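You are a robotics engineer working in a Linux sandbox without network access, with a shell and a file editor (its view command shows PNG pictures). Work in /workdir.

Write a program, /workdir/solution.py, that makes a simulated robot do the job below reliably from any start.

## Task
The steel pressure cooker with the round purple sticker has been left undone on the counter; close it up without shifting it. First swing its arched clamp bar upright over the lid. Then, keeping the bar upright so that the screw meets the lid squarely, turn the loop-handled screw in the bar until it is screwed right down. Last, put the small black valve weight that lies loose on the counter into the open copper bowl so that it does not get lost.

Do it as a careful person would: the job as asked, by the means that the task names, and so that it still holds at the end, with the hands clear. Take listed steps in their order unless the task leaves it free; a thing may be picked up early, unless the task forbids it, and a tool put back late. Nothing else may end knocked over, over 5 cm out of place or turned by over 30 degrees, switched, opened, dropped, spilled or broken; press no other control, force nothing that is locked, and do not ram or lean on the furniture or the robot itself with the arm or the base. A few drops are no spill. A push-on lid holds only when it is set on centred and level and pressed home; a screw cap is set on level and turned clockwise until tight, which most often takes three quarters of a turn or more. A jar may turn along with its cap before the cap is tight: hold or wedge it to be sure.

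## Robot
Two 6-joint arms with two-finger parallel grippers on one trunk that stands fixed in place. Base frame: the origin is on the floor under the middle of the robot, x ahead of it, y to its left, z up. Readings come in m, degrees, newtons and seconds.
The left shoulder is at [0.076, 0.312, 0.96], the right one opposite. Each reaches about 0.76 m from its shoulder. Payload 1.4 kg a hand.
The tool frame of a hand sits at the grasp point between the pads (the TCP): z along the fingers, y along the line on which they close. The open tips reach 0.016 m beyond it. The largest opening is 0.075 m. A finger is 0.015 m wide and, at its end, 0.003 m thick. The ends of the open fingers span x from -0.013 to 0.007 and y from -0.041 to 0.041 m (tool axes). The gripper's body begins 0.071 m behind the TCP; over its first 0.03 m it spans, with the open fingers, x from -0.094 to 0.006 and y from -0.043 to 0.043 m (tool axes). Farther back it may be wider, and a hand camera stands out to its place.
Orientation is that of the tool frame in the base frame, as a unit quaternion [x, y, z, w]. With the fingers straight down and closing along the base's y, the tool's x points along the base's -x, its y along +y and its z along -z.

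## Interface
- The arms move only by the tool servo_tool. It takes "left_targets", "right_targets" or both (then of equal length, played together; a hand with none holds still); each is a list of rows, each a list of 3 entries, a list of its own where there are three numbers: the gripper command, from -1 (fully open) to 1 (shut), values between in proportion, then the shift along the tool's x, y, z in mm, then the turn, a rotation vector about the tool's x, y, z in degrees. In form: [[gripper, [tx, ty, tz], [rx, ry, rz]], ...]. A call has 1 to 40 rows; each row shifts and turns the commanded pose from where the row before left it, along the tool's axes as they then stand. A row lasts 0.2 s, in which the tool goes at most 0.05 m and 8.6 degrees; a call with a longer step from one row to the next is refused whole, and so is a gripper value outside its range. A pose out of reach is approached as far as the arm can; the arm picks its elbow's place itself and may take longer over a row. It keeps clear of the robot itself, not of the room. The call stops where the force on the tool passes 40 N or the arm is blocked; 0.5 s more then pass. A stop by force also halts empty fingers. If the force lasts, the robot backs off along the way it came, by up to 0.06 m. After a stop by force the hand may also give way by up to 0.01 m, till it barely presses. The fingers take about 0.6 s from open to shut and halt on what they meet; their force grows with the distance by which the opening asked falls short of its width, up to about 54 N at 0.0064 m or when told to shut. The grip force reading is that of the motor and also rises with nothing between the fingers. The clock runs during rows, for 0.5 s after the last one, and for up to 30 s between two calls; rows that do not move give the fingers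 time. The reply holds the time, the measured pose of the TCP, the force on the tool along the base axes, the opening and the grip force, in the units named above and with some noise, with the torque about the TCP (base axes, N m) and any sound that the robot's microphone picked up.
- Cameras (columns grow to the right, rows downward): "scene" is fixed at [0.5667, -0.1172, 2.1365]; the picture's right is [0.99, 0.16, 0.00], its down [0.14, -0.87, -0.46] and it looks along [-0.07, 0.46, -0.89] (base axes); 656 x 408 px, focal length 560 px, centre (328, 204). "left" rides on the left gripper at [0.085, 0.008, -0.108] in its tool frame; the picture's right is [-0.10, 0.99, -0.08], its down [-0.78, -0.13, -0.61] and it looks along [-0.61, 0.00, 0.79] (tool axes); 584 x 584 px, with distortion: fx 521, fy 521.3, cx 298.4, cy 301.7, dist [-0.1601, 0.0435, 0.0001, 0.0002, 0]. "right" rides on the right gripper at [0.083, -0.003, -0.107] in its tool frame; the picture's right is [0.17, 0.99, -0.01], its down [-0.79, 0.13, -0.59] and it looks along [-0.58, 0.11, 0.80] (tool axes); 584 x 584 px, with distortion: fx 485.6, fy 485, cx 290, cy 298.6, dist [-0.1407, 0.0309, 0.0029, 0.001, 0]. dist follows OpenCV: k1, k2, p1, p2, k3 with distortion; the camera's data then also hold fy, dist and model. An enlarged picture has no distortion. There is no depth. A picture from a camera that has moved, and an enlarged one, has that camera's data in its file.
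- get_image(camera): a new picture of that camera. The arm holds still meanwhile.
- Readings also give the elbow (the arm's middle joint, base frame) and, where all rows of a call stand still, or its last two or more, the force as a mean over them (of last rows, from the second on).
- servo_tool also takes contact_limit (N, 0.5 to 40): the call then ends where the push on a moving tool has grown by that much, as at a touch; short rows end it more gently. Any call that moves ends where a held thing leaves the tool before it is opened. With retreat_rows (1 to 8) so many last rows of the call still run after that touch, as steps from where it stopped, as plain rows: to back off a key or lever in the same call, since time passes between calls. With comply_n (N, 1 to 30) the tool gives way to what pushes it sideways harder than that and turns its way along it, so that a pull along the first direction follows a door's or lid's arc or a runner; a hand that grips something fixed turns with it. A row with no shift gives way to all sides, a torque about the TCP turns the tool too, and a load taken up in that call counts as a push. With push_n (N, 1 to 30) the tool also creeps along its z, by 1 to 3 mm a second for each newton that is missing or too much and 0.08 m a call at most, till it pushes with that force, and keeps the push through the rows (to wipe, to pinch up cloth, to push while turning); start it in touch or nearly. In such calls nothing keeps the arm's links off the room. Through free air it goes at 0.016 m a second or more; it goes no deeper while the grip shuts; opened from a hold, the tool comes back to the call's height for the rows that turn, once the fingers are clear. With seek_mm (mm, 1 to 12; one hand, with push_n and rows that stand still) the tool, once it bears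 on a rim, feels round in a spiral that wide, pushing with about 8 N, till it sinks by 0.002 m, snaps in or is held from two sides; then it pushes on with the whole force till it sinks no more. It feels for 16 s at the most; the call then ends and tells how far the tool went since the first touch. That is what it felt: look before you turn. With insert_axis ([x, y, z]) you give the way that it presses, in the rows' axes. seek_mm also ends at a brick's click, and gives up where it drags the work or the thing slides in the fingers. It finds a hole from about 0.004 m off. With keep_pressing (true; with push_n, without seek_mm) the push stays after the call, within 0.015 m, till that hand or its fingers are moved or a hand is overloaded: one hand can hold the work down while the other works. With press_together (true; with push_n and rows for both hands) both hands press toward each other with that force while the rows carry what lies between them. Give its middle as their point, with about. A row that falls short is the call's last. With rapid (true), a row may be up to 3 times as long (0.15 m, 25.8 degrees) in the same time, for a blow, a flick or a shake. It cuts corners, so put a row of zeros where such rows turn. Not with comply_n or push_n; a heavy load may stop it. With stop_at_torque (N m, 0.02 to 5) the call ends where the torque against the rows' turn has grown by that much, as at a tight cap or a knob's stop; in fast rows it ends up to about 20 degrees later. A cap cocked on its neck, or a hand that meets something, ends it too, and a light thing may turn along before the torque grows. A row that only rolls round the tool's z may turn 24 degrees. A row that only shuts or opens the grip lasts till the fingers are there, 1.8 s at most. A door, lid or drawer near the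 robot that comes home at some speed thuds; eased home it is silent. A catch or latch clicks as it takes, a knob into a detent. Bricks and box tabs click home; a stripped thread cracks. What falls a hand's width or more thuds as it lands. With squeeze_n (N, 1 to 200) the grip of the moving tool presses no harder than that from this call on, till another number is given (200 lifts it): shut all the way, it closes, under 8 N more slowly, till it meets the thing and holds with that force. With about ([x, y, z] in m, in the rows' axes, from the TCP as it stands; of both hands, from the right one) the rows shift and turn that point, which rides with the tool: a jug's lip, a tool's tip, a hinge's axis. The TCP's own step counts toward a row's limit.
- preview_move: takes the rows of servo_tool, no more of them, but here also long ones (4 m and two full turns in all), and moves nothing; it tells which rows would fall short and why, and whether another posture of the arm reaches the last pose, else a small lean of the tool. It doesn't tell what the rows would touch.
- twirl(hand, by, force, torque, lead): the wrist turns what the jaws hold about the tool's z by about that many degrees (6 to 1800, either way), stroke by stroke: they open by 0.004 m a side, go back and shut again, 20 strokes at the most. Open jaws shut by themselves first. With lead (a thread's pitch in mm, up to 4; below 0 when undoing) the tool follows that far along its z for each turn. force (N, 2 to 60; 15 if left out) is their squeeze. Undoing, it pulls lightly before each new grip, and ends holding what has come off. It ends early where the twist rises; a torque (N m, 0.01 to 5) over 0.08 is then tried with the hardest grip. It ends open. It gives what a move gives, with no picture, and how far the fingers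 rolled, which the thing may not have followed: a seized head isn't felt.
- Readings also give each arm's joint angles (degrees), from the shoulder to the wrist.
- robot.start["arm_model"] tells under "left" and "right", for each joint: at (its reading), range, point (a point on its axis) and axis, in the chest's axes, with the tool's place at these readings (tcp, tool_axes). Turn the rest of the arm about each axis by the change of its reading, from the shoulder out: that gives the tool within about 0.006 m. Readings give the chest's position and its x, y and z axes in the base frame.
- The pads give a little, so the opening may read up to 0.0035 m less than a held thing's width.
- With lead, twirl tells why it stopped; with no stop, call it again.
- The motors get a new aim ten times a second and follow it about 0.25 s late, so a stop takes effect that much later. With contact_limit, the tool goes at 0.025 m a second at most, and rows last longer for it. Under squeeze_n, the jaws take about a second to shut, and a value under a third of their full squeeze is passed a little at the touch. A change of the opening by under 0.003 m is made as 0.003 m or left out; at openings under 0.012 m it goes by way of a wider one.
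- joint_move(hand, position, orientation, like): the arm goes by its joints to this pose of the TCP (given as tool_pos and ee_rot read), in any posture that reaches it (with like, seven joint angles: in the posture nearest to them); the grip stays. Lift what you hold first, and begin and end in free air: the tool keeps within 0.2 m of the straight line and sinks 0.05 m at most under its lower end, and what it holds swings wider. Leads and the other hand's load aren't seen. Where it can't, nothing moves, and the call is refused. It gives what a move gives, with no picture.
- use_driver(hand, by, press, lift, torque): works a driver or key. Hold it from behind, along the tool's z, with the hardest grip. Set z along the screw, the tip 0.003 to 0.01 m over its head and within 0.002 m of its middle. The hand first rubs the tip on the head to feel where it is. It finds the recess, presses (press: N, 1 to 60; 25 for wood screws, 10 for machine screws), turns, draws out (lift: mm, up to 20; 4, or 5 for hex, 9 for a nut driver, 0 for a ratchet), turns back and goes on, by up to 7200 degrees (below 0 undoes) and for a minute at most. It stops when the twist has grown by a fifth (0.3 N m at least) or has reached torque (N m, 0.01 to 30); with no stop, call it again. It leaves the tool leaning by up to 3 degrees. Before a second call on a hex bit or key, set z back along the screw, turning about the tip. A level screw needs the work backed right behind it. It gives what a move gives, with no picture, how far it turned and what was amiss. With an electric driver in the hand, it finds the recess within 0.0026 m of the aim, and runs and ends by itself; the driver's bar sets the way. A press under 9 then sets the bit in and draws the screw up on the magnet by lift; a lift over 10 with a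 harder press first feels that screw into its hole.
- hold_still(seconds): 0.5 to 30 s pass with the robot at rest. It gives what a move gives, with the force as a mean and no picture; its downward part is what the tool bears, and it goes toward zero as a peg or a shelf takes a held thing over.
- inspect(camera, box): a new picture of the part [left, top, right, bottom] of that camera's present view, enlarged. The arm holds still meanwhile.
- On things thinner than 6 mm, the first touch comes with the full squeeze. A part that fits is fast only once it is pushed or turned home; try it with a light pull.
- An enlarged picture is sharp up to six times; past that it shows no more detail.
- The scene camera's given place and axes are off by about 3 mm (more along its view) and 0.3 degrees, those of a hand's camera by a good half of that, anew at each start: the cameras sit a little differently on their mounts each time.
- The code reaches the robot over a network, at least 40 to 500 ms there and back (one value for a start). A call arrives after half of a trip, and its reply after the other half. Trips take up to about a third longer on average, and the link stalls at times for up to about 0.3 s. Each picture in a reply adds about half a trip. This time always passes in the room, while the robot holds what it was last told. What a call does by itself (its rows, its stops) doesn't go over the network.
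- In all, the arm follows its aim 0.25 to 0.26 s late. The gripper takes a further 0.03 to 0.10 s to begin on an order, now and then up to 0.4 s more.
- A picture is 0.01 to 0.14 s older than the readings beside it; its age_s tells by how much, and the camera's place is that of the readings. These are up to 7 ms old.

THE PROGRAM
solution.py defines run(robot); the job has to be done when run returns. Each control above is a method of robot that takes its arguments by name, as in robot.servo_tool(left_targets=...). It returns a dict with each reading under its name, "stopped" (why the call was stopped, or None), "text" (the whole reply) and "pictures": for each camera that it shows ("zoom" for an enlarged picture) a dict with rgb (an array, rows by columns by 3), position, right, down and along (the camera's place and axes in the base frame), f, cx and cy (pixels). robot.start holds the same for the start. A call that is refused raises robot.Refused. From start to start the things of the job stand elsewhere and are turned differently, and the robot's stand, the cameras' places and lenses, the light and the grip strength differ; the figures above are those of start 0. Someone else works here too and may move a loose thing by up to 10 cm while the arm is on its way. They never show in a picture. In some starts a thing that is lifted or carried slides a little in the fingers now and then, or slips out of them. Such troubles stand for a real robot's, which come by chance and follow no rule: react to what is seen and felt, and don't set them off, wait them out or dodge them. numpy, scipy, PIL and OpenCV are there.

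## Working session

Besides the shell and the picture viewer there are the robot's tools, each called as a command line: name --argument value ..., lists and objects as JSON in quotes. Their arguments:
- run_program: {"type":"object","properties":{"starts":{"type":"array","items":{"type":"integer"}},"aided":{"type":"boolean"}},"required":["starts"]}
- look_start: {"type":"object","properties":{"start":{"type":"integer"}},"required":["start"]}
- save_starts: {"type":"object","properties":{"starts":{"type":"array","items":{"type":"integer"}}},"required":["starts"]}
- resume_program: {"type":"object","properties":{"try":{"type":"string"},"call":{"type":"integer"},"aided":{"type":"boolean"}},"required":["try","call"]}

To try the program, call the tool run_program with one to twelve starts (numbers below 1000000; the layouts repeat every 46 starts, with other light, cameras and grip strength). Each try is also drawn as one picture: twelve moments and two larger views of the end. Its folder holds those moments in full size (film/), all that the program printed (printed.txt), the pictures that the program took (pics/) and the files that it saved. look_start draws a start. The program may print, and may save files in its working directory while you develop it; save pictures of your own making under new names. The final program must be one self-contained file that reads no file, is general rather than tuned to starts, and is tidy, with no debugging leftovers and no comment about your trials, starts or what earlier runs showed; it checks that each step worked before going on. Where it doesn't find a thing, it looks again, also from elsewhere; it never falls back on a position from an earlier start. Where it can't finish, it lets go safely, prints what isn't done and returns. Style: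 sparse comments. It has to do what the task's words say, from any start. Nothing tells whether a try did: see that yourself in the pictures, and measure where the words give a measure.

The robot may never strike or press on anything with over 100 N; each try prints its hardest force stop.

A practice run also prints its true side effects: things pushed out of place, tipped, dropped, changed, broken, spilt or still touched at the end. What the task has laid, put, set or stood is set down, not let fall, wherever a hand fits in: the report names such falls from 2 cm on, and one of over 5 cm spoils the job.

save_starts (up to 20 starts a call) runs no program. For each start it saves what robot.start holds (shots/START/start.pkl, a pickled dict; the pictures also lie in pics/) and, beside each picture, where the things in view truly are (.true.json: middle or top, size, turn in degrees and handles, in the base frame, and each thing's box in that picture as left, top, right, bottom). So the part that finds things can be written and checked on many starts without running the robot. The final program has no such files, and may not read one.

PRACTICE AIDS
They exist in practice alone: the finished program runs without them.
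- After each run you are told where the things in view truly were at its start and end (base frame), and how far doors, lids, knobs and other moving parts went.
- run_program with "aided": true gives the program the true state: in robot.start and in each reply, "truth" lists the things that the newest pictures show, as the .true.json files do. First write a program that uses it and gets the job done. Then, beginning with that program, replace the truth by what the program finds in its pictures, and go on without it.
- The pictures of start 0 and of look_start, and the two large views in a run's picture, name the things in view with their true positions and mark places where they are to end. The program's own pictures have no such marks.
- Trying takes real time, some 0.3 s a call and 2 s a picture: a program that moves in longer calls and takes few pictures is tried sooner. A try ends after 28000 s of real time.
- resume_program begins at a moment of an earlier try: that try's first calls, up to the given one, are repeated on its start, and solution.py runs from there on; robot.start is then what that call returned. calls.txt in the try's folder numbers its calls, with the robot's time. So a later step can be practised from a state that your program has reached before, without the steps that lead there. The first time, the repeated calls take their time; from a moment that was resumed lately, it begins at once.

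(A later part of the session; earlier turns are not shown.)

View /workdir/tmp/a.png

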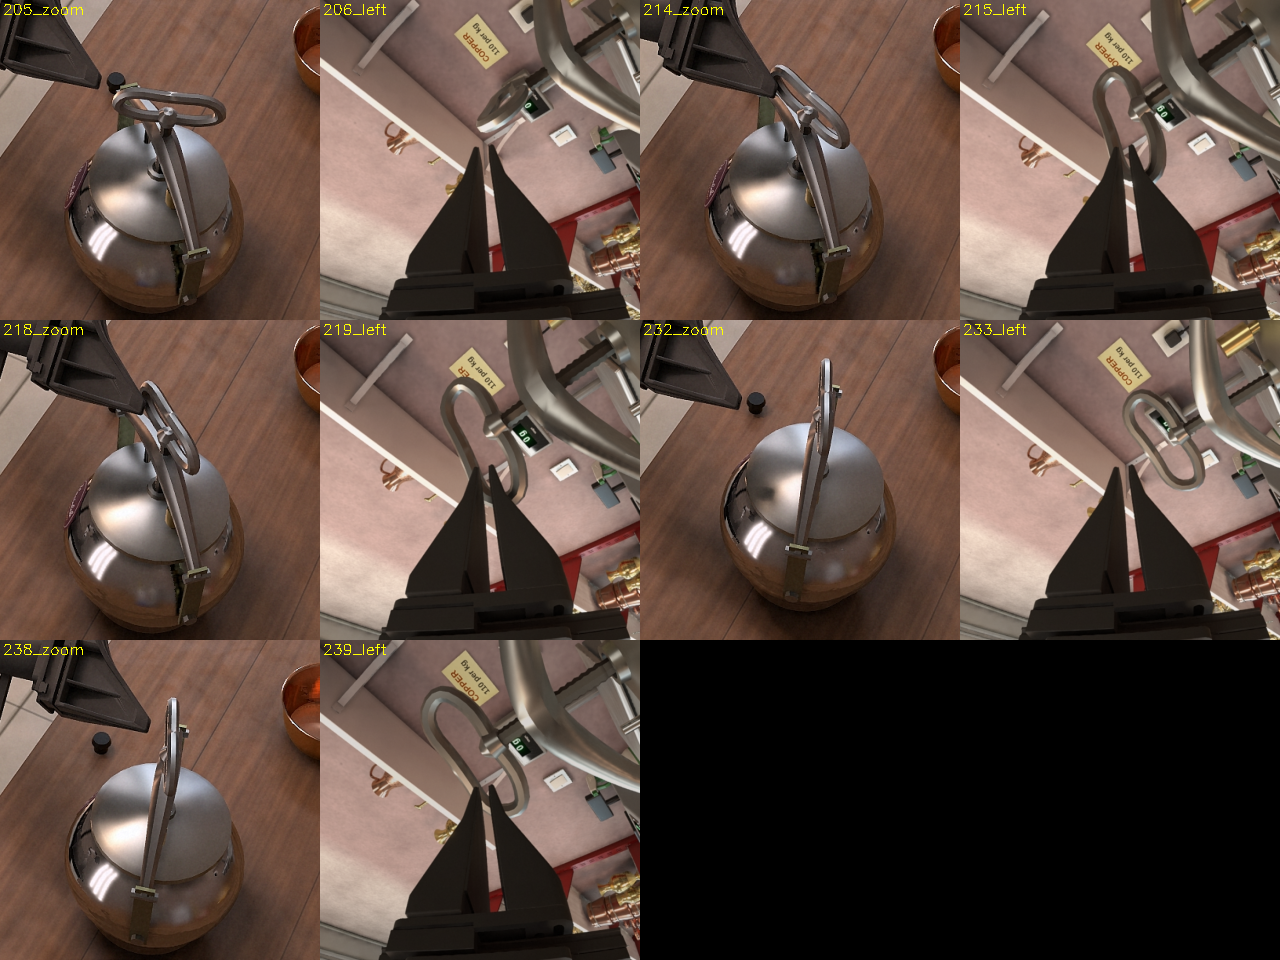

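run_program --starts '[1087,1088]' --aided true

```text
start 1087: the program ran to its end; ended at 78 s after 36 calls; force stops 0; side effects: none; picture: runs/040_start1087/film.png
truly, at the start (base frame, m): yoke of the sixth steel pressure cooker from the l middle [0.621, 0.07, 0.999], turned to 70.0 degrees (shut 0.0, open 70.0); clamp screw of the sixth steel pressure cooker fro middle [0.564, 0.118, 1.026], turned to 1023.1 degrees (shut 0.0, open 1080.0); pressure cooker valve weight middle [0.687, 0.212, 0.889], turned -75.0 degrees; copper weighing bowl middle [0.782, 0.297, 0.904], turned -93.0 degrees; clamp spindle of the sixth steel pressure cooker f middle [0.601, 0.087, 1.009], slid to 0.0138 (shut 0.0, open 0.016); steel pressure cooker middle [0.684, 0.017, 0.948], turned -130.0 degrees; right stock cupboard door middle [0.545, -0.235, 0.501], turned to 0.0 degrees (shut 0.0, open 108.0); pressure cooker lid middle [0.684, 0.017, 1.035], turned -130.0 degrees; left stock cupboard door middle [0.537, 0.201, 0.501], turned to 0.0 degrees (shut 0.0, open 108.0); gift card middle [0.578, 0.703, 0.88], turned -9.0 degrees
truly, at the end (base frame, m): yoke of the sixth steel pressure cooker from the l middle [0.682, 0.021, 1.057], turned to 5.6 degrees (shut 0.0, open 70.0); clamp screw of the sixth steel pressure cooker fro middle [0.677, 0.026, 1.135], turned to 1026.5 degrees (shut 0.0, open 1080.0); pressure cooker valve weight middle [0.687, 0.212, 0.889], turned -75.0 degrees; copper weighing bowl middle [0.782, 0.297, 0.904], turned -93.0 degrees
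truly, parts that move: yoke of the sixth steel pressure cooker from the l turns from 0 (shut) to 70 (open) degrees: 70 at the start, 5.6 to 70 on the way, 5.6 at the end; clamp screw of the sixth steel pressure cooker fro turns from 0 (shut) to 1080 (open) degrees: 1023.1 at the start, 1023.1 to 1026.5 on the way, 1026.5 at the end; clamp spindle of the sixth steel pressure cooker f slides from 0 (shut) to 16 (open) mm: 13.8 at the start, 13.8 to 13.9 on the way, 13.9 at the end; right stock cupboard door turns from 0 (shut) to 108 (open) degrees: 0 at the start, 0 to 0 on the way, 0 at the end; left stock cupboard door turns from 0 (shut) to 108 (open) degrees: 0 at the start, 0 to 0 on the way, 0 at the end; shop scale tare button slides from 0 (shut) to 2 (open) mm: -0 at the start, -0 to -0 on the way, -0 at the end
Trouble: stopped in row 8 (left hand): the held thing left the tool; the commanded pose is now the measured one
Not done: the cooker is not closed, and the valve weight is not in the bowl.
END 6/1026/5mm/-2 cpu 23

start 1088: the program ran to its end; ended at 339 s after 204 calls; force stops 0; side effects: none; picture: runs/040_start1088/film.png
truly, at the start (base frame, m): yoke of the sixth steel pressure cooker from the l middle [0.614, -0.031, 1.081], turned to 70.0 degrees (shut 0.0, open 70.0); clamp screw of the sixth steel pressure cooker fro middle [0.566, -0.096, 1.111], turned to 1023.1 degrees (shut 0.0, open 1080.0); pressure cooker valve weight middle [0.514, 0.208, 0.961], turned 94.0 degrees; copper weighing bowl middle [0.718, 0.385, 0.977], turned 43.0 degrees; left stock cupboard door middle [0.493, 0.23, 0.539], turned to 0.0 degrees (shut 0.0, open 108.0); right stock cupboard door middle [0.541, -0.241, 0.539], turned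 to 0.0 degrees (shut 0.0, open 108.0); clamp spindle of the sixth steel pressure cooker f middle [0.597, -0.054, 1.092], slid to 0.015 (shut 0.0, open 0.017)
truly, at the end (base frame, m): yoke of the sixth steel pressure cooker from the l middle [0.662, 0.045, 1.144], turned to 0.0 degrees (shut 0.0, open 70.0); clamp screw of the sixth steel pressure cooker fro middle [0.662, 0.045, 1.215], turned to -0.0 degrees (shut 0.0, open 1080.0); pressure cooker valve weight middle [0.514, 0.208, 0.961], turned 94.0 degrees; copper weighing bowl middle [0.718, 0.385, 0.977], turned 43.0 degrees; clamp spindle of the sixth steel pressure cooker f middle [0.662, 0.045, 1.159], slid to -0.0 (shut 0.0, open 0.017); pressure cooker lid middle [0.663, 0.045, 1.12], turned -45.0 degrees
truly, parts that move: yoke of the sixth steel pressure cooker from the l turns from 0 (shut) to 70 (open) degrees: 70 at the start, -0 to 70 on the way, 0 at the end; clamp screw of the sixth steel pressure cooker fro turns from 0 (shut) to 1080 (open) degrees: 1023.1 at the start, -0 to 1023.1 on the way, -0 at the end; left stock cupboard door turns from 0 (shut) to 108 (open) degrees: 0 at the start, 0 to 0 on the way, 0 at the end; right stock cupboard door turns from 0 (shut) to 108 (open) degrees: 0 at the start, 0 to 0 on the way, 0 at the end; clamp spindle of the sixth steel pressure cooker f slides from 0 (shut) to 17 (open) mm: 15 at the start, -0 to 15 on the way, -0 at the end
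Not done as asked: the cooker is closed, but the valve weight slipped and fell into the bowl.
END 0/0/6mm/-9 cpu 64
```

```bash
cd /workdir; ls; ls dev dev/src; wc -l dev/src/*; cat dev/mk.sh
```

```text
__pycache__
dev
pics
runs
shots
solution.py
start0
tmp
dev:
build.py
calib.py
common.py
d.py
e1.py
e2.py
e3.py
e4.py
ed.py
kin.py
lg.py
lib0.py
mk.sh
mkset.py
plain.py
rect.py
sent.py
show.py
src
t1.py
t10.py
t11.py
t12.py
t13.py
t14.py
t15.py
t16.py
t17.py
t18.py
t2.py
t20.py
t21.py
t22.py
t23.py
t24.py
t25.py
t26.py
t27.py
t28.py
t29.py
t3.py
t30.py
t31.py
t4.py
t40.py
t41.py
t42.py
t43.py
t44.py
t45.py
t46.py
t47.py
t48.py
t49.py
t5.py
t50.py
t51.py
t52.py
t53.py
t54.py
t55.py
t56.py
t57.py
t58.py
t59.py
t6.py
t60.py
t61.py
t62.py
t63.py
t64.py
t65.py
t66.py
t67.py
t68.py
t69.py
t7.py
t70.py
t71.py
t72.py
t73.py
t74.py
t75.py
t76.py
t77.py
t78.py
t8.py
t9.py
t_plan.py
tab.py
vis.py

dev/src:
a_geom.py
b_arm.py
c_view.py
d_model.py
e_find.py
f_plan.py
g_job.py
z_spy.py
   91 dev/src/a_geom.py
  190 dev/src/b_arm.py
  236 dev/src/c_view.py
  202 dev/src/d_model.py
  183 dev/src/e_find.py
  196 dev/src/f_plan.py
  427 dev/src/g_job.py
   85 dev/src/z_spy.py
 1610 total
#!/bin/bash
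# mk.sh final | mk.sh "swing=1,squeeze=3"
cd /workdir/dev; cat src/{a_geom,b_arm,c_view,d_model,e_find,f_plan,g_job}.py > ../solution.py
[ "$1" = final ] || { echo "OPT=dict($1)"; cat src/z_spy.py; } >> ../solution.py
python3 -m py_compile ../solution.py && wc -l ../solution.py
```

```bash
cd /workdir/dev; cat src/g_job.py
```

```text
# ---------------------------------------------------------------- the job

UPRIGHT = 11
SHUT, NEARLY_SHUT = 3, 13
ATTEMPTS = 7
RETREAT = (0.01, 0), (0.03, 0.003), (0.06, 0.02), (0.09, 0.03)
LOOKOUTS = [(aside, -15, 65, 83, 90, roll) for aside, roll in ((-15, -90), (15, 90), (-25, 90), (25, -90))]


def came_to_stop(looks, seats):
    """Whether the loop has come to its only likely seat, or the pot begins to go along with it."""
    near = [cooker for cooker in looks if cooker.loop - max(seats) < NEARLY_SHUT]
    if not near or near[-1] is not looks[-1]:
        return False
    left = np.array([cooker.loop - max(seats) for cooker in near])
    if len(seats) == 1 and (left[-1] < 1 or np.sum(left < SHUT) >= 2):
        return True
    dragged = length(near[-1].hinge - near[0].hinge) > 0.002 or near[0].yaw - near[-1].yaw > 2
    return dragged and left[-2] - left[-1] < 2


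class Job:
    def __init__(self, robot):
        self.robot = robot
        self.arms = {side: Arm(robot, side) for side in SIDES}
        self.latest = {}
        self.cooker = self.bowl = self.weight = self.empty_floor = self.arm_out = None
        self.evidence = Counter()
        self.lay_still = self.lifted = self.set_down = False

    # ---- looking

    def view_of(self, camera, picture):
        view = View.of(picture)
        for arm in self.arms.values():
            parts = hand_parts(arm.pose, arm.gap)
            if camera == arm.side:
                view.ride_on(arm.reading[0], arm.error)
            for part in {arm.side: parts[:3], "scene": parts[2:]}.get(camera, []):
                view.hide(part)
        return view

    def look(self, camera):
        picture = self.robot.get_image(camera=camera)["pictures"][camera]
        view = self.view_of(camera, picture)
        self.latest[camera] = picture, view
        return view

    def zoom(self, camera, middle, radius):
        box = box_around(*self.latest[camera], middle, radius)
        return self.view_of(camera, self.robot.inspect(camera=camera, box=box)["pictures"]["zoom"])

    def align(self, arm, model, least=0.3, nearer=()):
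        """Learn the hand's error from its view of a known thing. Gives that view, or None if the thing isn't there."""
        view = self.look(arm.side)
        error = hand_error(model, view, arm.error, arm.doubt * ERROR_SPREAD, nearer)
        if support(model, view, error) < least:
            return None
        arm.error, arm.doubt = error, 0.4
        return view

    def search(self, spot, name):
        """Look with the fixed camera, then again with the arms elsewhere, and through the hands' cameras."""
        self.withdraw()
        found = spot("scene")
        for lookout, arm in product(LOOKOUTS, self.arms.values()):
            found = found or self.look_out(arm, lookout, spot)
        if not found:
            raise Failed(f"the {name} is not in sight")
        return found

    def look_out(self, arm, lookout, spot):
        toward = -SIDES[arm.side] * bearing(self.cooker.hinge - arm_root(arm.side)) if self.cooker else 0
        arm.jaws(MAX_GAP)
        arm.take([min(toward + lookout[0], 60), *lookout[1:]])
        found = spot("scene")
        if self.cooker and not found:
            self.align(arm, self.cooker)
            found = spot(arm.side)
        arm.take([0, *FOLDED])
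        return found

    def spot_cooker(self, camera):
        if camera != "scene":
            return None
        for guess in cooker_guesses(self.look(camera), self.cooker):
            view = self.zoom(camera, guess.point(0.06, guess.tilt), 0.16)
            cooker = measured(guess, view)
            if support(cooker, view) > 0.45:
                return cooker.facing(self.cooker.yaw if self.cooker else 180)
        return None

    def spot_bowl(self, camera):
        for guess in bowl_guesses(self.look(camera), self.cooker)[:3]:
            view = self.zoom(camera, guess.middle, 0.12)
            bowl = best_fit([guess], BOWL_SPREAD, view, 10)
            if bowl_likeness(bowl, view) > 0.35:
                return bowl
        return None

    def spot_weight(self, camera):
        for guess in weight_guesses(self.look(camera), self.cooker)[:4]:
            view = self.zoom(camera, guess.middle, 0.09 if camera == "scene" else 0.18)
            weight = best_fit(weight_poses(guess), WEIGHT_SPREAD, view, 14, 20)
            if is_weight(weight, view):
                return weight
        return None

    def weight_in_bowl(self):
        floor = bowl_floor(self.bowl, self.zoom("scene", self.bowl.middle, 0.12))
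        if not self.lifted:
            self.empty_floor = floor
        return newly_black(*floor, *self.empty_floor)

    def watch(self, arm=None):
        """Bring the cooker's state up to date, and with it the error of the hand that is near it."""
        cooker = self.cooker
        view = self.zoom("scene", cooker.point(0.08, cooker.tilt), 0.145)
        hidden_by_hand = view.trace(cooker)[2].mean() < 0.25
        if not hidden_by_hand:
            cooker = posed(cooker, view)
            if support(cooker, view) < 0.2:
                raise Failed("the cooker is not where it was")
        if arm:
            close = self.align(arm, self.seated(cooker), 0)
            self.count_turns(cooker, *spindle_lift(cooker, close, arm.error))
            cooker, arm.error = seen_twice(self.seated(cooker), view, close, arm.error, arm.doubt * ERROR_SPREAD)
            if support(cooker, close, arm.error) < 0.25:
                arm.error = arm.sure_error
                raise Failed("the hand's camera does not see the screw")
            arm.sure_error = arm.error
            if arm.gap < 2 * PUSH_GAP:
                arm.error = arm.error + np.r_[fingertip_shift(Fingertips(arm.pose, arm.gap), view), 0, 0, 0]
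        self.cooker = self.seated(cooker)

    def seated(self, cooker):
        return cooker.seated_at(max(cooker.seats, key=lambda seat: self.evidence[seat]))

    def likely_seats(self, earlier=()):
        best = round(self.cooker.seat)
        enough = self.evidence[best] / 2 - 0.1
        return {best} | {seat for seat in self.cooker.seats
                         if seat < self.cooker.loop + 6 and (seat in earlier or self.evidence[seat] > enough)}

    def count_turns(self, cooker, lift, clarity):
        """The screw's lift tells the half turns that are left; each look adds to the evidence for them."""
        for seat in cooker.seats:
            fit = np.exp(-((cooker.seated_at(seat).lift - lift) / 0.0015)**2)
            self.evidence[seat] += clarity * (fit - self.evidence[seat]) * 0.7

    # ---- moving

    def room(self, arm, pose):
        hand = pose[0] + hand_points(arm.gap)[::3] @ pose[1].T
        return min(self.cooker.clearance(hand), self.cooker.clearance(arm_points(arm.side, pose)) - 0.035,
                   self.bowl.headroom(hand, 0) if self.bowl else hand[:, 2].min() - self.cooker.counter)

    def travel(self, arm, pose, room=0.06):
        """Go by the joints, along the shortest of a few routes that leaves about this much room."""
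        if self.arm_out is not arm:
            self.withdraw()
        ends = arm.aim, arm.as_read(pose)
        first, last, *over = (solve_arm(arm.side, *nearest_pose(arm.side, *raised(end, height)))[0]
                              for height in (0, 0.09) for end in ends)
        folded = [np.r_[joints[0], FOLDED] for joints in (first, last)]
        routes = [[arm.truly(p) for p in joint_route(arm.side, [first, *out, *middle, *back, last])]
                  for out, middle, back in product(([], over[:1]), ([], folded[:1], folded), ([], over[1:]))]
        self.arm_out, arm.lead, arm.doubt = arm, np.zeros(3), 1.0
        costs = [sum(1 + shortfall(self.room(arm, p), room, room / 5)**2 for p in route) for route in routes]
        arm.follow(routes[np.argmin(costs)])

    def withdraw(self):
        """Fold up the arm that is out. Of its error, only what the cooker showed is kept: loose things may mislead."""
        arm = self.arm_out
        if arm:
            self.travel(arm, arm.truly(place_arm(arm.side, [arm.posture[0], *FOLDED])[0]))
            self.arm_out, arm.error = None, arm.sure_error
            arm.anchor()

    def raise_arms(self):
        self.cooker = self.spot_cooker("scene")
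        for arm in self.arms.values():
            arm.take(*plan_rise(arm, self.cooker))
            arm.anchor()

    def best_arm(self, plan):
        (cost, *result), arm = min(((plan(arm), arm) for arm in self.arms.values()), key=lambda pair: pair[0][0])
        if cost > COST_LIMIT:
            raise Failed("neither arm can safely get at the work")
        return arm, *result

    # ---- the bar

    def swing_bar(self):
        planned = self.cooker
        arm, opening, pose_at = self.best_arm(lambda arm: plan_swing(arm, planned))
        arm.jaws(opening)
        self.travel(arm, backed_off(pose_at(planned, planned.tilt), STAND_OFF))
        self.watch(arm)
        home = self.cooker
        if length(home.middle - planned.middle) > 0.015:
            raise Failed("the cooker has been moved")
        try:
            for distance in (STAND_OFF, 0.055, 0.028, 0):
                arm.settle(backed_off(pose_at(home, home.tilt), distance))
                if 0 < distance < STAND_OFF and not self.align(arm, home, 0.22):
                    raise Failed("the screw is not where it was")
            arm.jaws(0, squeeze=5)
            self.lift_bar(arm, home, pose_at)
        finally:
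            arm.jaws(opening)
            arm.track([raised(backed_off(arm.pose, distance), height) for distance, height in RETREAT], 0.01)
        self.cooker = self.cooker._replace(loop=home.loop)
        self.watch()

    def lift_bar(self, arm, home, pose_at):
        """Follow the bar's arc; wherever the pot begins to slide, the hand gives way by as much."""
        aimed, give = home.tilt, np.zeros(3)
        self.watch()
        for goal in (56, 40, 22, 8, 2, 0, -1):
            seen = self.cooker
            if arm.gap < 0.004:
                raise Failed("the screw is not between the fingers")
            if seen.tilt > 15:
                give += np.clip(home.point(0.13, seen.tilt) - seen.middle, -0.007, 0.007)
            if seen.tilt > max(goal, 1.5):
                tilts = np.linspace(aimed, max(aimed - seen.tilt, -10) + goal, 5)[1:]
                poses = [raised(pose_at(home, tilt), -SINK * (1 - tilt / home.tilt)) for tilt in tilts]
                arm.follow([(pos + give, axes) for pos, axes in poses], 0.006)
                aimed, self.cooker = tilts[-1], seen._replace(tilt=goal, loop=home.loop)
                self.watch()

    # ---- the screw

    def check_upright(self):
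        if self.cooker.tilt > UPRIGHT:
            raise Failed("the bar does not stay upright")

    def turn_screw(self):
        self.check_upright()
        arm, axes = self.best_arm(lambda arm: plan_push(arm, self.cooker))
        arm.jaws(PUSH_GAP)
        self.travel(arm, raised(push_pose(self.cooker, axes, (-0.09, -0.04)), -0.025))
        self.watch(arm)
        axes, stopped_at = plan_push(arm, self.cooker)[1], None
        for _ in range(12):
            arm.settle(push_pose(self.cooker, axes, (-0.065, -0.025)), 0.015)
            self.watch(arm)
            self.check_upright()
            if stopped_at is not None and self.cooker.unscrewed < max(stopped_at, 0) + 2 * SHUT:
                return
            tight = self.stroke(arm, axes)
            stopped_at = self.seated(self.cooker).unscrewed if tight else None
        raise Failed("the screw does not go down")

    def stroke(self, arm, axes):
        """Push one end of the loop round by up to half a turn, by sight. Tells whether the screw came to its stop."""
        radius, path = PUSH_RADIUS * self.cooker.scale, self.cooker

        def move(points, step=0.006):
            arm.track([push_pose(path, axes, point) for point in points], step)

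        loop_end = (bearing(axes @ WEDGE[:, 2]) + 90 - path.yaw - path.loop + 58) % 180 - 58
        tip = loop_end - np.interp(loop_end, [-20, 30, 70], [38, 45, 32])
        entry = stroke_point(tip, radius)
        move([(-0.065, entry[1]), (-0.05, entry[1]), entry], 0.012)
        looks, seats = [], self.likely_seats()
        try:
            while not came_to_stop(looks, seats):
                shut_at = loop_end + path.loop - max(seats)
                last = shut_at + 25 if shut_at < STROKE_END + 30 else STROKE_END
                if not looks:
                    step = max(min(shut_at - 30, loop_end + 70) - tip, 1)
                elif shut_at < last:
                    step = np.clip(0.7 * min(self.cooker.loop - max(seats), shut_at - tip - 10), 4, 60)
                else:
                    step = 180
                goal = min(tip + step, last)
                move([stroke_point(a, radius) for a in np.linspace(tip, goal, int(abs(goal - tip) / 20) + 2)[1:]])
                self.cooker, tip = self.cooker._replace(loop=path.loop - max(goal - loop_end, 0)), goal
                if tip == last:
                    return False
                self.watch(arm)
                self.check_upright()
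                looks, seats = [*looks, self.cooker], self.likely_seats(seats)
                if tip - loop_end > path.loop - self.cooker.loop + 45:
                    return False
            self.evidence = Counter({max(seats): 1})
            return True
        finally:
            arm.lead = np.zeros(3)
            clear = stroke_point(min(tip, STROKE_END) - 25, radius + 0.003)
            move([clear, (-0.065, clear[1])], 0.01)

    def close_cooker(self):
        cooker = self.search(self.spot_cooker, "cooker")
        self.evidence = Counter({min(cooker.seats, key=lambda seat: abs(seat - cooker.seat)): 0.02})
        self.cooker = self.seated(cooker)
        self.bowl = self.spot_bowl("scene")
        if self.cooker.tilt > UPRIGHT:
            self.swing_bar()
        self.turn_screw()

    # ---- the weight

    def take_aim(self, arm, weight):
        """A weight that lay still since the last attempt may merely be hidden; an earlier look or the bowl will do."""
        depths = -0.024, -0.016, -0.008, 0.008, 0.016, 0.024
        if self.align(arm, weight, 0.5, depths):
            return True
        if self.lay_still and arm.doubt == 1:
            self.align(arm, self.bowl, 0.4)
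            self.align(arm, weight, 0.35, depths)
        return self.lay_still and arm.doubt < 1

    def close_in(self, arm, weight, poses):
        """Go through these poses, with a look at the weight before each step."""
        self.travel(arm, poses[0])
        for pose in poses[1:]:
            if not self.take_aim(arm, weight):
                arm.follow(poses[:1])
                raise Failed("the weight is not where it was")
            arm.settle(pose)

    def pull(self, arm, weight, poses):
        start, end = poses
        arm.jaws(0, squeeze=25)
        self.close_in(arm, weight, [raised(hover(start), 0.025), raised(hover(start, 0.5), 0.025),
                                    raised(start, 0.03), start])
        arm.track(between(start, end, 0.015, 8), 0.005)
        arm.follow([raised(end, 0.04)], 0.008)

    def pick(self, arm, weight, pose):
        arm.jaws(PICK_GAP)
        self.close_in(arm, weight, [hover(pose, part) for part in (1.1, 0.65, 0.3, 0)])
        arm.jaws(0, squeeze=25)
        if arm.holding:
            self.lifted = True
            arm.follow([raised(hover(pose, 0.3), 0.025)], 0.01)
        if not arm.holding:
            raise Failed("the weight is not between the fingers")

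    def place(self, arm):
        """Tells whether the bowl was there to take the weight."""
        pose = plan_release(arm, self.bowl, self.cooker)[1]
        self.travel(arm, raised(backed_off(pose, 0.06), self.bowl.middle[2] + 0.045 - pose[0][2]), 0.04)
        if not self.align(arm, self.bowl):
            return False
        pose = plan_release(arm, self.bowl, self.cooker)[1]
        above = self.bowl.middle[2] + 0.03 - pose[0][2]
        for part in (1, 0.6):
            arm.track([poised(pose, part * above)])
            if not self.align(arm, self.bowl):
                arm.follow([poised(pose, above + 0.02)])
                return False
        arm.settle(raised(pose, -0.004), 0.005)
        self.set_down = arm.holding
        arm.jaws(RELEASE_GAP)
        arm.track([poised(pose, 0.01), poised(pose, above)], 0.008)
        return True

    def carry(self, arm, weight, pose):
        try:
            self.pick(arm, weight, pose)
            for _ in range(3):
                if self.place(arm):
                    return
                self.travel(arm, hover(pose), 0.04)
                self.bowl = self.spot_bowl("scene") or self.bowl
            raise Failed("the bowl is not where it was")
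        finally:
            if arm.holding:
                self.travel(arm, hover(pose), 0.04)
                arm.settle(pose)
                arm.jaws(PICK_GAP)
                arm.follow([hover(pose)])

    def plan_fetch(self, arm, weight):
        release_cost, release = plan_release(arm, self.bowl, self.cooker)
        pick_cost, pose = plan_pick(arm, weight, self.bowl, self.cooker, release)
        pull_cost, poses = plan_pull(arm, weight, self.bowl, self.cooker)
        if pull_cost < pick_cost:
            return release_cost + pull_cost, self.pull, poses
        return release_cost + pick_cost, self.carry, pose

    def stow_weight(self):
        for _ in range(4):
            self.bowl = self.search(self.spot_bowl, "bowl")
            if self.weight_in_bowl():
                return
            weight = self.search(self.spot_weight, "weight")
            self.lay_still = self.weight is not None and length(weight.middle - self.weight.middle) < 0.005
            self.weight = weight
            arm, fetch, plan = self.best_arm(lambda arm: self.plan_fetch(arm, weight))
            fetch(arm, weight, plan)
        raise Failed("the weight does not show in the bowl")

    def recheck_cooker(self):
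        self.withdraw()
        self.watch()
        if self.cooker.tilt > UPRIGHT or self.cooker.unscrewed > 2 * NEARLY_SHUT:
            self.close_cooker()

    def persist(self, step):
        for _ in range(ATTEMPTS):
            try:
                step()
                return True
            except (Failed, self.robot.Refused) as trouble:
                print("Trouble:", trouble)
        return False


def run(robot):
    job = Job(robot)
    job.persist(job.raise_arms)
    if not job.persist(job.close_cooker):
        print("Not done: the cooker is not closed, and the valve weight is not in the bowl.")
    elif not job.persist(job.stow_weight):
        print("Not done: the cooker is closed, but the valve weight is not in the bowl.")
    elif not job.persist(job.recheck_cooker):
        print("Not done: the valve weight is in the bowl, but the cooker no longer shows as closed.")
    elif not job.set_down:
        print("Not done as asked: the cooker is closed, but the valve weight slipped and fell into the bowl.")
    else:
        print("Done: the cooker is closed and the valve weight is in the bowl.")
    job.persist(job.withdraw)
```

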